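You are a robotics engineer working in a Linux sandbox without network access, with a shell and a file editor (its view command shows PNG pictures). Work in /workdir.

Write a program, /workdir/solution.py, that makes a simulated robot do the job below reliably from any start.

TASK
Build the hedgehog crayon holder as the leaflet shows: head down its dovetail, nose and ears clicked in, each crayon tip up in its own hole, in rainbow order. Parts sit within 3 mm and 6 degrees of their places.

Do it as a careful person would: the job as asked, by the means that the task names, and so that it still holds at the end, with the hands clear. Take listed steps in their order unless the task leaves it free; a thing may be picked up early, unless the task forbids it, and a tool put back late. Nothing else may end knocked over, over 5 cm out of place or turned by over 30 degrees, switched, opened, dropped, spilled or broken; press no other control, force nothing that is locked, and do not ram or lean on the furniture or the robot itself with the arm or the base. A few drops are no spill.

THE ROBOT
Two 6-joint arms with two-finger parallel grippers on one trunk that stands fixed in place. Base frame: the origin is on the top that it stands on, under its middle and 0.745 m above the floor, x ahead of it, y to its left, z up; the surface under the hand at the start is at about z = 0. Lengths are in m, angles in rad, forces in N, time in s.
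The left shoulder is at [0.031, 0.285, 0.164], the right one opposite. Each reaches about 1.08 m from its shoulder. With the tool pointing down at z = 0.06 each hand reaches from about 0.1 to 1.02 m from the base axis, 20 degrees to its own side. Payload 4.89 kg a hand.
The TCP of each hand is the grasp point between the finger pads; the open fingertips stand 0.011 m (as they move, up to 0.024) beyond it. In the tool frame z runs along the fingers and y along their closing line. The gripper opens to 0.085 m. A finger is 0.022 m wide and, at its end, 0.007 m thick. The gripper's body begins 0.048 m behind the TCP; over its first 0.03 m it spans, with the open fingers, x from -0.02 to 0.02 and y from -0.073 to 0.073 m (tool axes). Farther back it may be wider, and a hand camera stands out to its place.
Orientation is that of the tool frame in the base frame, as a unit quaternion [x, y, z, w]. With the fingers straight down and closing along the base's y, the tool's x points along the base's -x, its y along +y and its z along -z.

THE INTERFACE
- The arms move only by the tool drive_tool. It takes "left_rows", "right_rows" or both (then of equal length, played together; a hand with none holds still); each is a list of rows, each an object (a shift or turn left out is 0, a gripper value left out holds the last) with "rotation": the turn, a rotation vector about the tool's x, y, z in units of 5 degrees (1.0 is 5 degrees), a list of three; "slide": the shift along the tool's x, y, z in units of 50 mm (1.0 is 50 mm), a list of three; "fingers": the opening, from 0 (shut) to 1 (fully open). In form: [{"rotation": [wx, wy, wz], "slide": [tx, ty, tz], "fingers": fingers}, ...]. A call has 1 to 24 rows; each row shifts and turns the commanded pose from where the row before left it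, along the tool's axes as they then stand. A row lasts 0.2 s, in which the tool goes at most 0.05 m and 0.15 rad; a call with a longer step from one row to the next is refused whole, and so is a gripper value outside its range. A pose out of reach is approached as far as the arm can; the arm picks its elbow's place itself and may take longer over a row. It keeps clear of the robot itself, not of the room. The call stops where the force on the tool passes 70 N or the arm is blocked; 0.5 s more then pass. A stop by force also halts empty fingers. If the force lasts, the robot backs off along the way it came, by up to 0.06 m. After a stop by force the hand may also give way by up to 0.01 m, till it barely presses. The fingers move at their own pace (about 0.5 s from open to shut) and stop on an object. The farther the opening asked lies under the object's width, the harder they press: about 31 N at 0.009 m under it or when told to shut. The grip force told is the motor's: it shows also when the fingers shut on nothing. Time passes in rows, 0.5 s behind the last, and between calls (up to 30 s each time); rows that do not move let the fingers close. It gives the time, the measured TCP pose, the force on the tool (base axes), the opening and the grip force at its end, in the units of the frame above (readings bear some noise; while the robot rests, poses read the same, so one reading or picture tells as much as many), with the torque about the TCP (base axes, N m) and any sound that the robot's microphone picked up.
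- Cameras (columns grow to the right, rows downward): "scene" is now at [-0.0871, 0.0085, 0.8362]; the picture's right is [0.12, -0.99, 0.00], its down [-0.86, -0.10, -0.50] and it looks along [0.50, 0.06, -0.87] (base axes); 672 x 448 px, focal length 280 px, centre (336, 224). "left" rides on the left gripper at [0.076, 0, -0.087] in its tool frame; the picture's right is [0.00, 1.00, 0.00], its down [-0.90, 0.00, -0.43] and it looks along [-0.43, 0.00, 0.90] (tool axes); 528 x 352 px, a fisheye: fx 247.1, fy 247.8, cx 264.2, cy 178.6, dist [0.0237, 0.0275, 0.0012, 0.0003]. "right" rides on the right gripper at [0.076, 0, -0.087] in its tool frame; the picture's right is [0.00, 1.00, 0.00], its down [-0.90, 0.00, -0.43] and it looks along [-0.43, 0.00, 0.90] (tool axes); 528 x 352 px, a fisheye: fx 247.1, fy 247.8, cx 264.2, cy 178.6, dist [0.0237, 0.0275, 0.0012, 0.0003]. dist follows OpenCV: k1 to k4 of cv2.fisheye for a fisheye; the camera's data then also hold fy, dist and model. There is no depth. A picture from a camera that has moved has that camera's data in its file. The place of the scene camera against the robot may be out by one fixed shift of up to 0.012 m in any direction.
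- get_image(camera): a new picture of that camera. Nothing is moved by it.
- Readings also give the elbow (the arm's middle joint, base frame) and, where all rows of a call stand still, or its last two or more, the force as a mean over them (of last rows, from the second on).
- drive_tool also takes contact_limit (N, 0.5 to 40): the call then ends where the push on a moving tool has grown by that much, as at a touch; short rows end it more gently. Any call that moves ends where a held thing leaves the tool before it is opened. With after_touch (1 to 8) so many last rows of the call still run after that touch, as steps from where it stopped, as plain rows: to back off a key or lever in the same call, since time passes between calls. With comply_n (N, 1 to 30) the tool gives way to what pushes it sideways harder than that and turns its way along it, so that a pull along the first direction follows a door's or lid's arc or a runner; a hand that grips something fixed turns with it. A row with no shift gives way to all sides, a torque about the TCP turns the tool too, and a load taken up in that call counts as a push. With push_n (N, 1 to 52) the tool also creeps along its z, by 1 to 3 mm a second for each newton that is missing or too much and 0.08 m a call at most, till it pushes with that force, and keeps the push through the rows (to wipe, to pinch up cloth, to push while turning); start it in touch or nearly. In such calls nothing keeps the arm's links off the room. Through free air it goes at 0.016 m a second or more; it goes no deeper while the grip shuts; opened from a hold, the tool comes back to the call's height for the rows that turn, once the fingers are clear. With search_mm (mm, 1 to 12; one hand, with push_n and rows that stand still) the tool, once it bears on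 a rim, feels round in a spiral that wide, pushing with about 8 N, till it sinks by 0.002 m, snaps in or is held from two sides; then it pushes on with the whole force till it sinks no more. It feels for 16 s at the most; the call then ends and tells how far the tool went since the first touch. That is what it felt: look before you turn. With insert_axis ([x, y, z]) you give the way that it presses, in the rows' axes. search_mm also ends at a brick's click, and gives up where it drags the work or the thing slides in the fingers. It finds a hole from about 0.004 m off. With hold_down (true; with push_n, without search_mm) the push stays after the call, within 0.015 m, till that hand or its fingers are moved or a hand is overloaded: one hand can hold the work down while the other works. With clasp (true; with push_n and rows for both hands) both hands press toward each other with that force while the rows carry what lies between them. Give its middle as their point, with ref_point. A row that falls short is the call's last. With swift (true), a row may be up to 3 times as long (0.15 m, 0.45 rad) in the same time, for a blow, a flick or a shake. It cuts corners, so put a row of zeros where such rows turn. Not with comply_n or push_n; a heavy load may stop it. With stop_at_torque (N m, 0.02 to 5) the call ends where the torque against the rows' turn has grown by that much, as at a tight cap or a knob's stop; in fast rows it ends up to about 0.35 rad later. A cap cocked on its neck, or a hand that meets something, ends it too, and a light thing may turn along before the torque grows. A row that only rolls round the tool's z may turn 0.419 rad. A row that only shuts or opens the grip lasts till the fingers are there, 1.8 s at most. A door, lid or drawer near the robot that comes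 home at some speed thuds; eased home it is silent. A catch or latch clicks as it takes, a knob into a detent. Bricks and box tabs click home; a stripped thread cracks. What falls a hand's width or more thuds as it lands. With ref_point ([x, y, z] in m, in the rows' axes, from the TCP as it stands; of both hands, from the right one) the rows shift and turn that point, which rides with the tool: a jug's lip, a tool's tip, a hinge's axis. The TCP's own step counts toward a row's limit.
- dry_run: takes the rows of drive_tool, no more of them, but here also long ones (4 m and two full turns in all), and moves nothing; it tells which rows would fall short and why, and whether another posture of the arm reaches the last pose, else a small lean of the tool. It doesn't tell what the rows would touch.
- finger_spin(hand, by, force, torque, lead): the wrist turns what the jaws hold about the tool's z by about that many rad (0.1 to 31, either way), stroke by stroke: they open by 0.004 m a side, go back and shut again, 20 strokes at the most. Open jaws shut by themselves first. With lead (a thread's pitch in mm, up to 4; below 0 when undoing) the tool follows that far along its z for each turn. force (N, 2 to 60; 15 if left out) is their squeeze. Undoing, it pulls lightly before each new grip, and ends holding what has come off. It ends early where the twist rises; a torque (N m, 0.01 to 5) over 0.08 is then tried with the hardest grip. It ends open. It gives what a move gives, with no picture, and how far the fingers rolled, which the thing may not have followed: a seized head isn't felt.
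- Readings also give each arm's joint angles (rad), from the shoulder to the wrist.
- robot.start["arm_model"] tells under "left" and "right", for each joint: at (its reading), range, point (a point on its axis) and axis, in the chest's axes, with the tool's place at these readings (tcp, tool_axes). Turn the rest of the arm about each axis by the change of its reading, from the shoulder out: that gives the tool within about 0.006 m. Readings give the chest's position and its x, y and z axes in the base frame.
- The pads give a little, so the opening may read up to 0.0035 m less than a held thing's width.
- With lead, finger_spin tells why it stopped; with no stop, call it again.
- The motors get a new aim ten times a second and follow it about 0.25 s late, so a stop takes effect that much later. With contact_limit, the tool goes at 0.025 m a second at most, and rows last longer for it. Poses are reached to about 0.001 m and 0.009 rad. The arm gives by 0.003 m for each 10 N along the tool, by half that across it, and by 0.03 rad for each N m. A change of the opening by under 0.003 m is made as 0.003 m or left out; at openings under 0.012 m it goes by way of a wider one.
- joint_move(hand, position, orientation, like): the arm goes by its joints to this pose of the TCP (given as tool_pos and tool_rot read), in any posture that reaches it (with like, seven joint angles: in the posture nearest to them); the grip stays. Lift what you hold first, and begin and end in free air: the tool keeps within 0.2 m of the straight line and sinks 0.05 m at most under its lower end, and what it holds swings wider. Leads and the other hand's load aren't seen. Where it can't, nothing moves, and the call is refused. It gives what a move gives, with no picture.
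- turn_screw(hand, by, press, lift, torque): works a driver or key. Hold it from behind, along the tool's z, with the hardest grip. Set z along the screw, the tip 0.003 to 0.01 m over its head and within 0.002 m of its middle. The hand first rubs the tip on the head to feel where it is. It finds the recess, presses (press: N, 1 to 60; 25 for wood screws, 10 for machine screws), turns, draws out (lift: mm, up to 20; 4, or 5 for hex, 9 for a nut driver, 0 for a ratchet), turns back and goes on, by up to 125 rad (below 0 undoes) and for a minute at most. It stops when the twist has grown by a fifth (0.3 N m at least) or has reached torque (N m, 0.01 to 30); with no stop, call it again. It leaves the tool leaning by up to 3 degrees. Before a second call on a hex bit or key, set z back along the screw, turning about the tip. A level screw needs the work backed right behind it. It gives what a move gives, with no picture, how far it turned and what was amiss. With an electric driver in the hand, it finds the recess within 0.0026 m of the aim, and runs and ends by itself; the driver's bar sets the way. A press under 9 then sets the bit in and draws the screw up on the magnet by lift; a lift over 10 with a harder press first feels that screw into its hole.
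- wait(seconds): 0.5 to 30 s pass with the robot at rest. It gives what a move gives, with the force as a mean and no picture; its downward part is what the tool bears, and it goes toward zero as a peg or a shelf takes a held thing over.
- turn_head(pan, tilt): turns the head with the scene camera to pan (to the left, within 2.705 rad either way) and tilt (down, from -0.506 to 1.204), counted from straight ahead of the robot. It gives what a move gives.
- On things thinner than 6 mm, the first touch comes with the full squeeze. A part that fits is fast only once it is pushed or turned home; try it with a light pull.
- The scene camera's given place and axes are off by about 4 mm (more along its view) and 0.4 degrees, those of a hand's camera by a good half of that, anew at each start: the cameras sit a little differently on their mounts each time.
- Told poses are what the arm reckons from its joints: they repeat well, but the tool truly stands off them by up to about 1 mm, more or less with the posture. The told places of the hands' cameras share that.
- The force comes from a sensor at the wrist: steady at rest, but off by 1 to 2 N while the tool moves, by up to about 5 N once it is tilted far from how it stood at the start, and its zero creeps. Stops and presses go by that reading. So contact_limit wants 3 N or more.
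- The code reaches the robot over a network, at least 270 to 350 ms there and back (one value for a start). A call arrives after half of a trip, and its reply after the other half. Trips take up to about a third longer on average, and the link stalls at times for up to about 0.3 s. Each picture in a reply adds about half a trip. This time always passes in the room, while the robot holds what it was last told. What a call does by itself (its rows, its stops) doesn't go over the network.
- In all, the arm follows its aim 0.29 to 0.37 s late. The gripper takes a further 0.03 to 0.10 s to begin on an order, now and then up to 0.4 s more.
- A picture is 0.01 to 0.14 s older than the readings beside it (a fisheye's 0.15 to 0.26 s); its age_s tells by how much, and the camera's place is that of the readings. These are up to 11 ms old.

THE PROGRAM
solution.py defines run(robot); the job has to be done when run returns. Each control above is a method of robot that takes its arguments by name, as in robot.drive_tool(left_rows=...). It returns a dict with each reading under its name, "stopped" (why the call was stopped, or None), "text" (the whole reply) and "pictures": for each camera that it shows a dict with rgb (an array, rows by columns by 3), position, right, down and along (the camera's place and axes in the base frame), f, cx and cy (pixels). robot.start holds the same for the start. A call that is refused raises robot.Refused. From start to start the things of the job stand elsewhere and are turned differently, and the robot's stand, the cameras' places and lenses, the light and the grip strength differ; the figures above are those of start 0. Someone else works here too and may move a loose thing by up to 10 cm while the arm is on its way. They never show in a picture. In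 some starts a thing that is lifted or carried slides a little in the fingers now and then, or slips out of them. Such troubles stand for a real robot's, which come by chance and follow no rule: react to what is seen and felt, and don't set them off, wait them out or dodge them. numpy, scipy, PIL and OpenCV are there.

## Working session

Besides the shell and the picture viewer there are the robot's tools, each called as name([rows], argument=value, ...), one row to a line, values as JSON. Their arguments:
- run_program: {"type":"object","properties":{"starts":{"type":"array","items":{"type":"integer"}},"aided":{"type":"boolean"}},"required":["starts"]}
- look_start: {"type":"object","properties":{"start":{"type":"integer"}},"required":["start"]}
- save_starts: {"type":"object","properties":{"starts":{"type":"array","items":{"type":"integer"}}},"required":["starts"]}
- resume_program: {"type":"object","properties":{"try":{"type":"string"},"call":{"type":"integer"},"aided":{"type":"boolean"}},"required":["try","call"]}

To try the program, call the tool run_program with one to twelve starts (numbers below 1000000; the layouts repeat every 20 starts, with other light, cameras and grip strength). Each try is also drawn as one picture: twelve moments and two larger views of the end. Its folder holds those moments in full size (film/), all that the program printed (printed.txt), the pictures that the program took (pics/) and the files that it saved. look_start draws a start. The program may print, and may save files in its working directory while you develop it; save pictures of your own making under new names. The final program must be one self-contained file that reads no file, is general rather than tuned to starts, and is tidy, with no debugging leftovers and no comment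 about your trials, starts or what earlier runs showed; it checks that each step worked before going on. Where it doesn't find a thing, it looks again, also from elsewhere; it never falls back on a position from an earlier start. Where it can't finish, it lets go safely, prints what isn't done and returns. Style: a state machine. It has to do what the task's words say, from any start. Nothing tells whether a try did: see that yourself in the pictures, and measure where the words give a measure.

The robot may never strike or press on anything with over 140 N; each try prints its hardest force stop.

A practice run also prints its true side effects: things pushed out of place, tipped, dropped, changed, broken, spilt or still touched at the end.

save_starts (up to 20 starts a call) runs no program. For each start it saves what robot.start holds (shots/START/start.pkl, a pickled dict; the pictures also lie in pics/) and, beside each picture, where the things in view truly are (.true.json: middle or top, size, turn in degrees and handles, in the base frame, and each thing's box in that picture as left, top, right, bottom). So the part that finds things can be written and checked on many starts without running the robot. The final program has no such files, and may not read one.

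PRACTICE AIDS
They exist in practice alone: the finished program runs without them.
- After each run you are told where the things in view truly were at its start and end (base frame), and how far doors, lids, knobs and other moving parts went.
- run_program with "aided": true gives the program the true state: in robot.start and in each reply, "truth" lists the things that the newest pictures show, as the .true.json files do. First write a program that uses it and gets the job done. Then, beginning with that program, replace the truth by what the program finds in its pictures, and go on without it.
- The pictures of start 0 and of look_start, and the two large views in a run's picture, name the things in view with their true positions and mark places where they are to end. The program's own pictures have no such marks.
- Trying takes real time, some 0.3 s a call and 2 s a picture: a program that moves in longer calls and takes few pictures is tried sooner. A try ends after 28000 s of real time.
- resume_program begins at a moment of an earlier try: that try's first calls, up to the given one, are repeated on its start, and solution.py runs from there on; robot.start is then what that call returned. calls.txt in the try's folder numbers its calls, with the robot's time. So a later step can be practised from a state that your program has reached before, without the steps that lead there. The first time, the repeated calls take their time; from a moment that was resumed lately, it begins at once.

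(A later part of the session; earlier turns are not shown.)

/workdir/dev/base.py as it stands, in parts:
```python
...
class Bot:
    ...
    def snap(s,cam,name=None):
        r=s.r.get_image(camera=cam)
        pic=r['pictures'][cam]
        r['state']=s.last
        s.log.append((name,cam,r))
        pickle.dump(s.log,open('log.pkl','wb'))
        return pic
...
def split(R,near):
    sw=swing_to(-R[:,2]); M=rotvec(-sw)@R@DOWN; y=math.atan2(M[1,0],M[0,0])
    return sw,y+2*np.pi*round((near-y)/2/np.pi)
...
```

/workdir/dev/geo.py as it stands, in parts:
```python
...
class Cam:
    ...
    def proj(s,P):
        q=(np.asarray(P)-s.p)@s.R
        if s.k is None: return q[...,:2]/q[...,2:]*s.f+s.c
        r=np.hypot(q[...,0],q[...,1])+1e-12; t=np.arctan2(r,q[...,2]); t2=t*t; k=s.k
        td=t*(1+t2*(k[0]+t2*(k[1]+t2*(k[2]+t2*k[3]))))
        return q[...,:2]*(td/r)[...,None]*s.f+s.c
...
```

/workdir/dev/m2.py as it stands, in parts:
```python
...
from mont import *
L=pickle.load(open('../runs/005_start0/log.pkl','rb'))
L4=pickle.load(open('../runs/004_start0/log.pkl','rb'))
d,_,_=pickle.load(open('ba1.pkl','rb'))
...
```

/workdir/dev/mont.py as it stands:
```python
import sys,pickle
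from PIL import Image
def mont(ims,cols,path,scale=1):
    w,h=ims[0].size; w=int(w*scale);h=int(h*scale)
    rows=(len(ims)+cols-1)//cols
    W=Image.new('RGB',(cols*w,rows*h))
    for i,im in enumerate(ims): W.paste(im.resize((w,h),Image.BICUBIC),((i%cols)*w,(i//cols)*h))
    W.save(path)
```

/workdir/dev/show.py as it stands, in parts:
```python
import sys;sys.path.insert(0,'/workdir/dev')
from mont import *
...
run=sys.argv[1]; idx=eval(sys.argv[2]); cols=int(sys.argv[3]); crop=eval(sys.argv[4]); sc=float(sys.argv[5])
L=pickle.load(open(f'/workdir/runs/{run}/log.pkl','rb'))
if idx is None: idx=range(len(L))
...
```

View /workdir/v/a.png

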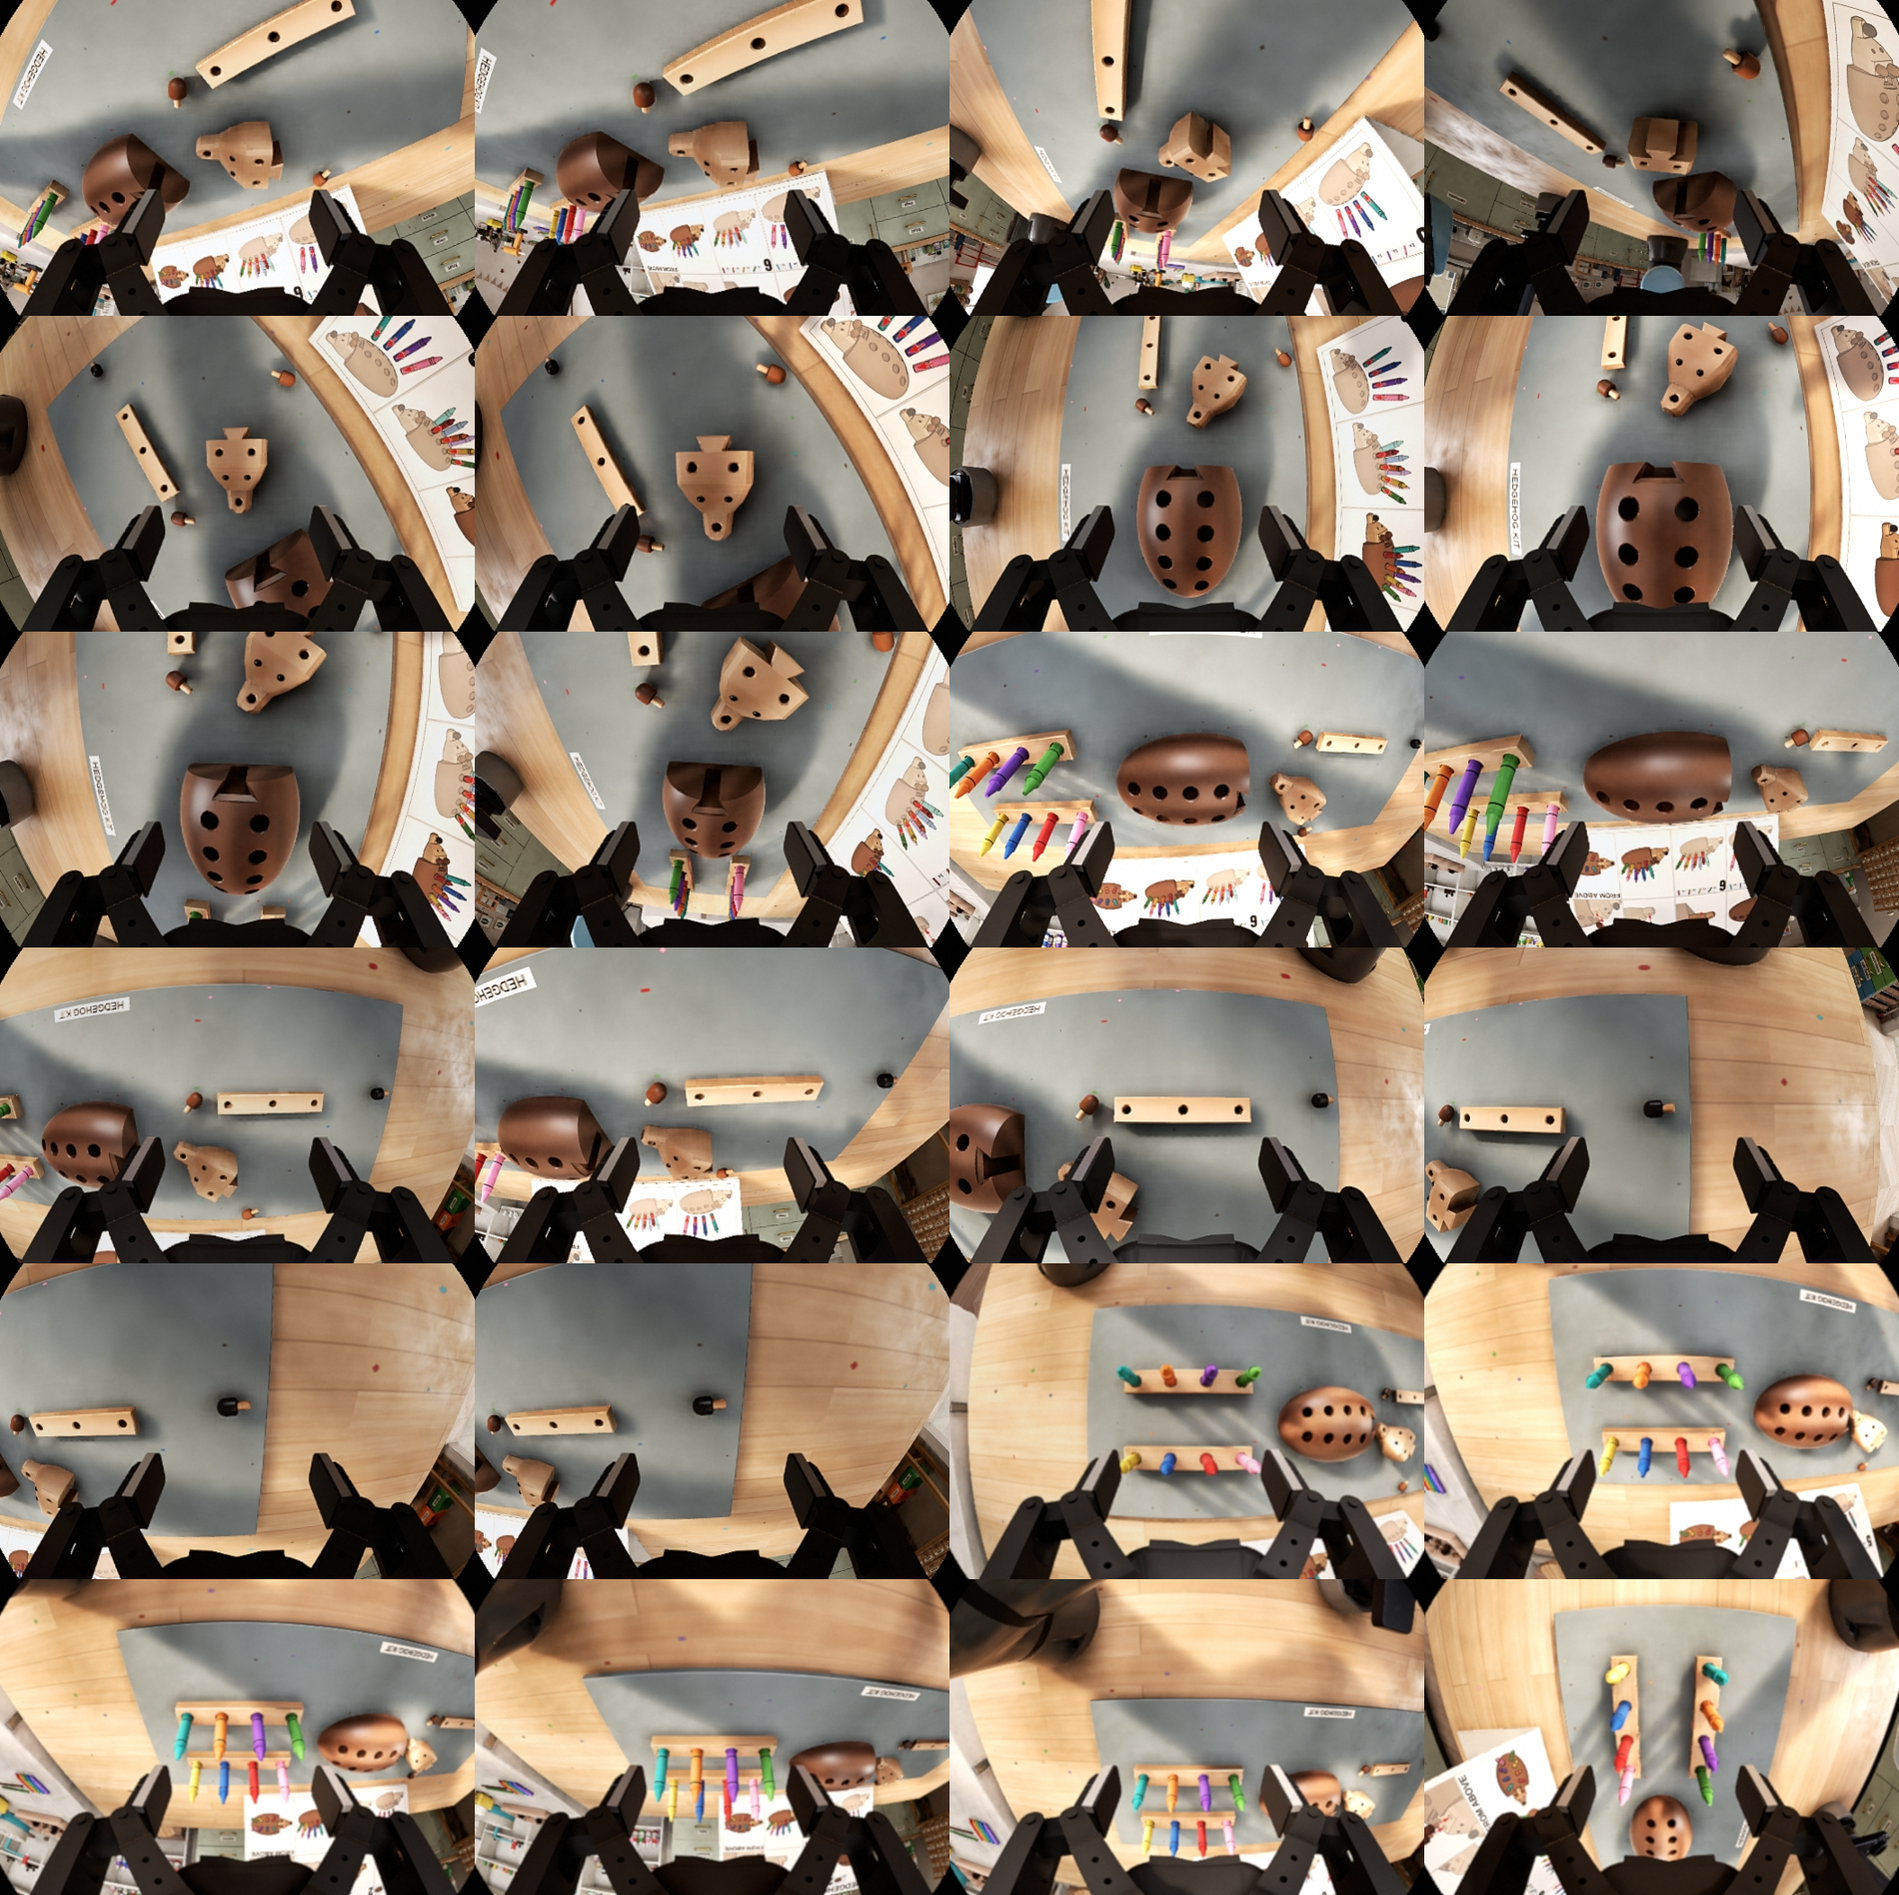

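```bash
mkdir -p /workdir/src; cd /workdir; cat > src/10_math.py <<'EOF'
"""Builds the hedgehog crayon holder: head, nose, ears, then the crayons.

The parts are found with the hand cameras by fitting models of their shapes to
the pictures. Every grasp is planned against these models, and every step is
checked by touch and by sight before the state machine goes on.
"""
import itertools
import math

import cv2
import numpy as np
from scipy.optimize import least_squares, linear_sum_assignment
from scipy.spatial import ConvexHull, cKDTree
from scipy.spatial.transform import Rotation

MM = 1e-3
DEG = math.pi / 180
UP = np.array([0.0, 0.0, 1.0])


# ---------------------------------------------------------------- poses (4 x 4)

def unit(v):
    v = np.asarray(v, float)
    return v / np.maximum(np.linalg.norm(v, axis=-1, keepdims=True), 1e-12)


def frame(rotation=None, position=(0, 0, 0)):
    pose = np.eye(4)
    pose[:3, :3] = np.eye(3) if rotation is None else rotation
    pose[:3, 3] = position
    return pose


def shift(x=0.0, y=0.0, z=0.0):
    return frame(None, (x, y, z))


def turn(x=0.0, y=0.0, z=0.0):
    """The pose that turns by the rotation vector (x, y, z)."""
    return frame(cv2.Rodrigues(np.array([x, y, z], float))[0])


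def inverse(pose):
    return frame(pose[:3, :3].T, -pose[:3, :3].T @ pose[:3, 3])


def carry(pose, points):
    return np.asarray(points) @ pose[:3, :3].T + pose[:3, 3]


def rotation_vector(pose):
    return Rotation.from_matrix(pose[:3, :3]).as_rotvec()


def swing(axis):
    """The shortest rotation vector that takes the vertical to this axis."""
    across = np.cross(UP, axis)
    return unit(across) * math.atan2(np.linalg.norm(across), axis[2])


def heading(vector):
    return math.atan2(vector[1], vector[0])


def gap(a, b):
    return float(np.linalg.norm(a[:3, 3] - b[:3, 3]))


def angle(a, b):
    return math.acos(np.clip(unit(a) @ unit(b), -1, 1))
EOF
cat > dev/shapefit.py <<'EOF'
exec(open('/workdir/src/10_math.py').read())
import pickle
from PIL import Image
import sys; sys.path.insert(0,'/workdir/dev')
from mont import mont
from geo import Cam
np.set_printoptions(suppress=True,linewidth=170)
CAL=np.r_[-0.66e-3,1.49e-3,-3.17e-3,np.radians([-0.3,0.45,-0.12])]
def load(run,idx):
    L=pickle.load(open(f'/workdir/runs/{run}/log.pkl','rb'))
    out=[Cam(L[i][2]['pictures'][L[i][1]],CAL) for i in idx]
    for c in out: c.img=c.rgb.astype(np.float32)
    return out
def outline(c,lumps,T,step=2.0):
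    eye=carry(inverse(T),c.p); allp=np.concatenate(lumps)
    z=unit(allp.mean(0)-eye); x=unit(np.cross(z,[.3,.5,.8])); B=np.array([x,np.cross(z,x),z])
    def flat(P): q=(P-eye)@B.T; return (q[:,:2]/q[:,2:]*250).astype(np.float32)
    hulls=[(cv2.convexHull(flat(P),returnPoints=False).ravel()) for P in lumps]
    out=[]
    for k,(P,h) in enumerate(zip(lumps,hulls)):
        i=np.r_[h,h[0]]; uv=flat(P[i]); l=np.r_[0,np.cumsum(np.linalg.norm(np.diff(uv,axis=0),axis=1))]
        t=np.arange(step/2,l[-1],step); j=np.searchsorted(l,t)-1; f=((t-l[j])/(l[j+1]-l[j]))[:,None]
        X=P[i[j]]*(1-f)+P[i[j+1]]*f; q=flat(X); ok=np.ones(len(t),bool)
        for m,(Q,g) in enumerate(zip(lumps,hulls)):
            if m!=k: o=flat(Q[g]); ok&=np.array([cv2.pointPolygonTest(o,(float(a),float(b)),True)<-1 for a,b in q])
        u=c.proj(carry(T,X)); d=unit(c.proj(carry(T,X+1e-4*unit(P[i[j+1]]-P[i[j]])))-u)
        ok&=(u[:,0]>5)&(u[:,0]<520)&(u[:,1]>5)&(u[:,1]<np.where(abs(u[:,0]-264)<70,290,185))
        out.append((np.full(ok.sum(),k),i[j][ok],i[j+1][ok],f[ok],u[ok],np.c_[d[:,1],-d[:,0]][ok]))
    return out
def edges(c,uv,n,span):
    t=np.arange(-span-1,span+1.01,0.25); tang=np.c_[-n[:,1],n[:,0]]
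    def S(u): u=u.astype(np.float32); return cv2.remap(c.img,u[...,0],u[...,1],cv2.INTER_CUBIC,borderMode=cv2.BORDER_REPLICATE)
    prof=sum(S(uv[:,None]+n[:,None]*t[:,None]+tang[:,None]*o) for o in (-.7,0,.7))/3
    g=np.linalg.norm(prof[:,6:]-prof[:,:-6],axis=-1); t=t[3:-3]
    i=np.clip(np.argmax(g*np.exp(-0.5*(t/span)**2),axis=1),1,len(t)-2); r=np.arange(len(i))
    for _ in range(3): i=np.clip(i+(g[r,i+1]>g[r,i])-1*(g[r,i-1]>g[r,i]),1,len(t)-2)
    a,b,cc=g[r,i-1],g[r,i],g[r,i+1]
    return t[i]+0.25*np.clip(0.5*(a-cc)/np.minimum(a-2*b+cc,-1e-6),-1,1),b
def shapefit(cams,model,x0,sig,spans=(6,4,3,2,2,1.5)):
    x=np.array(x0,float);x0=x.copy();sig=np.array(sig,float)
    for span in spans:
        lumps,T=model(x); data=[]
        for c in cams:
            for k,a,b,f,u,n in outline(c,lumps,T):
                if len(u): off,g=edges(c,u,n,span); data.append((c,k[0],a,b,f,u+n*off[:,None],n,np.minimum(g/30,1)))
        def res(y):
            lumps,T=model(y); W=[carry(T,l) for l in lumps]
            return np.concatenate([w*np.sum((c.proj(W[k][a]*(1-f)+W[k][b]*f)-q)*n,1) for c,k,a,b,f,q,n,w in data]+[(y-x0)/sig])
        s=least_squares(res,x,loss='soft_l1',f_scale=span/6,x_scale=sig,max_nfev=8); x=s.x
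    print(x.round(2),np.median(abs(s.fun)).round(2)); return x
def draw(cams,lumps,T,half,cols,sc):
    ims=[]
    for c in cams:
        m=c.proj(carry(T,np.concatenate(lumps).mean(0))).round().astype(int)
        im=np.array(Image.fromarray((255*(c.rgb/255)**.7).astype(np.uint8)).crop((m[0]-half,m[1]-half,m[0]+half,m[1]+half)).resize((2*half*sc,)*2,Image.BICUBIC))
        for o in outline(c,lumps,T):
            for u in o[4]: cv2.circle(im,tuple(np.round((u-m+half+.5)*sc-.5).astype(int).tolist()),1,(0,255,0),-1)
        ims.append(Image.fromarray(im))
    mont(ims,cols,'/workdir/v/a.png',1)
def body(x):
    X,Y,yaw,cx,a,b,h0,c=x
    th0=math.acos(cx/a); P=[]
    for t in np.linspace(th0,np.pi-.02,40):
        s=np.sin(t); lo=math.asin(max(-1,-h0/(c*s))) if h0<c*s else -np.pi/2
        u=np.linspace(lo,np.pi-lo,40); P.append(np.c_[np.full(40,a*np.cos(t)-cx),b*s*np.cos(u),h0+c*s*np.sin(u)])
    return [np.concatenate(P)*MM],shift(X*MM,Y*MM,.009)@turn(z=yaw*DEG)
def section(x,w,top,ws,hs): return [(x,s*y,z) for s in(1,-1) for y,z in((w,0),(w,hs),(ws,top))]
def head(x):
    X,Y,yaw,back,w,ws,hs,front,mx,mw,mt,mws,mhs,sx,sw,st,sws,shs,ex,ew,et,tx,tw,t0,tt,top=x
    block=section(back,w,top,ws,hs)+section(front,w,top,ws,hs)
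    muzzle=section(front,w,top,ws,hs)+section(mx,mw,mt,mws,mhs)
    snout=section(mx-5,sw,st,sws,shs)+section(sx,sw,st,sws,shs)+section(ex,ew,st,et,shs)
    tenon=[(a,s*b,z) for a,b in((back,t0),(tx,tw)) for s in(1,-1) for z in(0,tt)]
    return [np.array(l)*MM for l in(block+muzzle,snout,tenon)],shift(X*MM,Y*MM,.009)@turn(z=yaw*DEG)
def box(x):
    X,Y,yaw,l,w,h=x
    return [np.array(list(itertools.product((-l/2,l/2),(-w/2,w/2),(0,h))))*MM],shift(X*MM,Y*MM,.009)@turn(z=yaw*DEG)
if __name__=='__main__':
    cams=load('004_start0',range(14))+load('005_start0',[0,1,6,7,8,9,10,11,12,13])
    x=shapefit(cams,body,[365.1,42.3,90,52,89,55.5,14,44],[.3,2,1,5,5,5,5,5])
    draw(cams[::2],*body(x),105,4,2)
    shapefit(load('005_start0',[0,1,3,4,5,12,13,14,15,16]),box,[315,195,90,115,21,12],[9,9,3,9,9,9],spans=(10,8,6,4,3,2,2))
EOF
python3 dev/shapefit.py
```

```text
[365.65  41.68  89.74  51.78  90.14  56.39   9.7   48.19] 0.39
[314.85 199.67  90.15 117.92  19.79  11.86] 0.55
```

View /workdir/v/a.png

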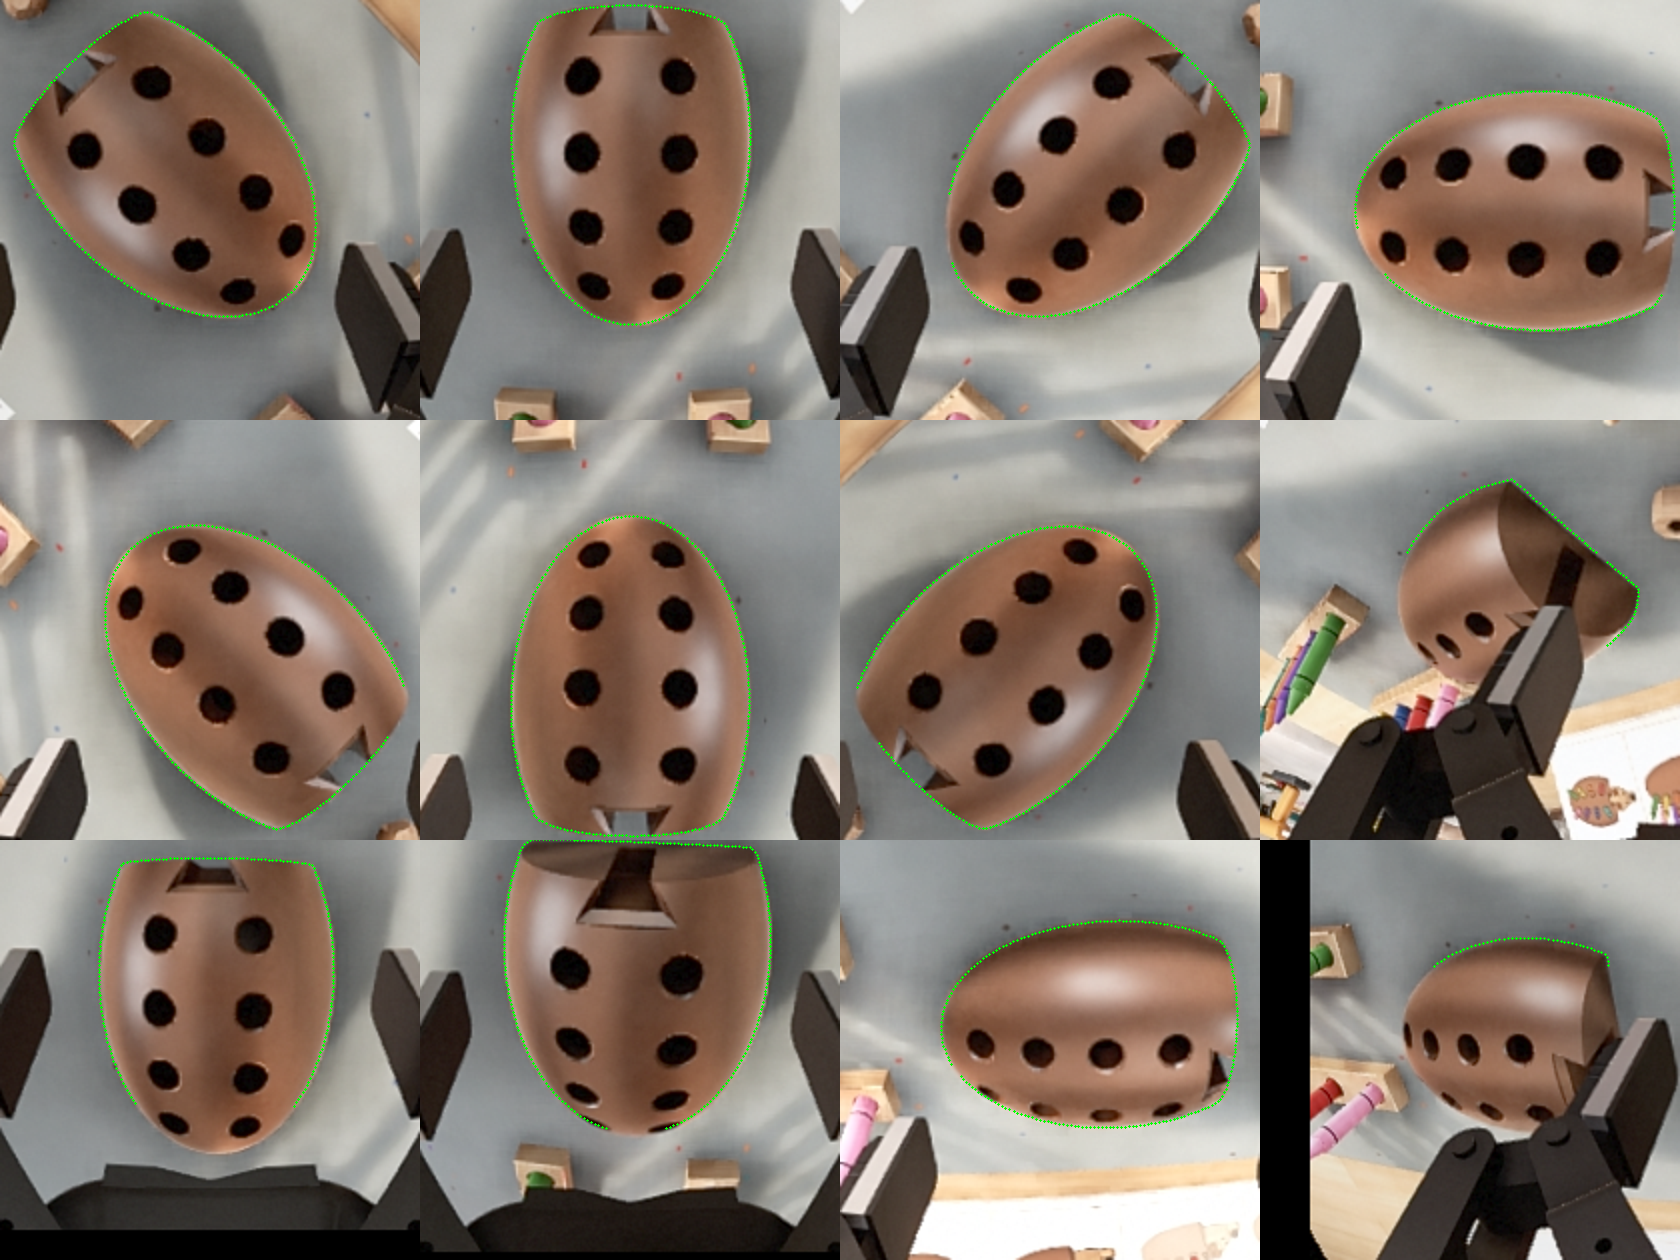

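```bash
cd /workdir; cat > dev/sf2.py <<'EOF'
import sys; sys.path.insert(0,'/workdir/dev')
from shapefit import *
cams=load('004_start0',range(14,28))+load('005_start0',[0,1,2,3,4,5,6,7,8,9,12,13])
d,P,_=pickle.load(open('/workdir/dev/ba1.pkl','rb'))
o=(P[8]+P[9])/2*1000; f=unit((P[12]*1000-o)[:2]); yaw=heading(f)/DEG; o2=o[:2]-11.1*f; print(o2,yaw)
#            X,Y,yaw,back,w,ws,hs,front,mx,mw,mt,mws,mhs,sx,sw,st,sws,shs,ex,ew,et,tx,tw,t0,tt,top
x0=[o2[0],o2[1],yaw,.4,27,21,34,21.6,47,12,22,7,16,60,9.5,16,6,12,66,5,4,-9.9,11.2,6.7,40,40]
sig=[.01,.01,.01]+[2]*22+[.01]
x=shapefit(cams,head,x0,sig,spans=(5,4,4,3,3,2,2,1.5))
print(dict(zip('X,Y,yaw,back,w,ws,hs,front,mx,mw,mt,mws,mhs,sx,sw,st,sws,shs,ex,ew,et,tx,tw,t0,tt,top'.split(','),x.round(1).tolist())))
draw([cams[i] for i in (0,2,5,8,9,10,11,12,13,14,15,16,17,19,21,23)],*head(x),58,4,4)
EOF
python3 dev/sf2.py
```

```text
[404.4779345  146.15250882] -122.35185294015231
[ 404.65  146.15 -122.35    0.1    26.39   23.14   35.39   21.82   43.77   14.01   23.69    2.96   16.98   59.84   11.42   16.23    7.81   10.37   66.76    7.14    2.2
   -9.94   10.93    6.95   39.88   40.  ] 0.44
{'X': 404.7, 'Y': 146.2, 'yaw': -122.3, 'back': 0.1, 'w': 26.4, 'ws': 23.1, 'hs': 35.4, 'front': 21.8, 'mx': 43.8, 'mw': 14.0, 'mt': 23.7, 'mws': 3.0, 'mhs': 17.0, 'sx': 59.8, 'sw': 11.4, 'st': 16.2, 'sws': 7.8, 'shs': 10.4, 'ex': 66.8, 'ew': 7.1, 'et': 2.2, 'tx': -9.9, 'tw': 10.9, 't0': 7.0, 'tt': 39.9, 'top': 40.0}
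```

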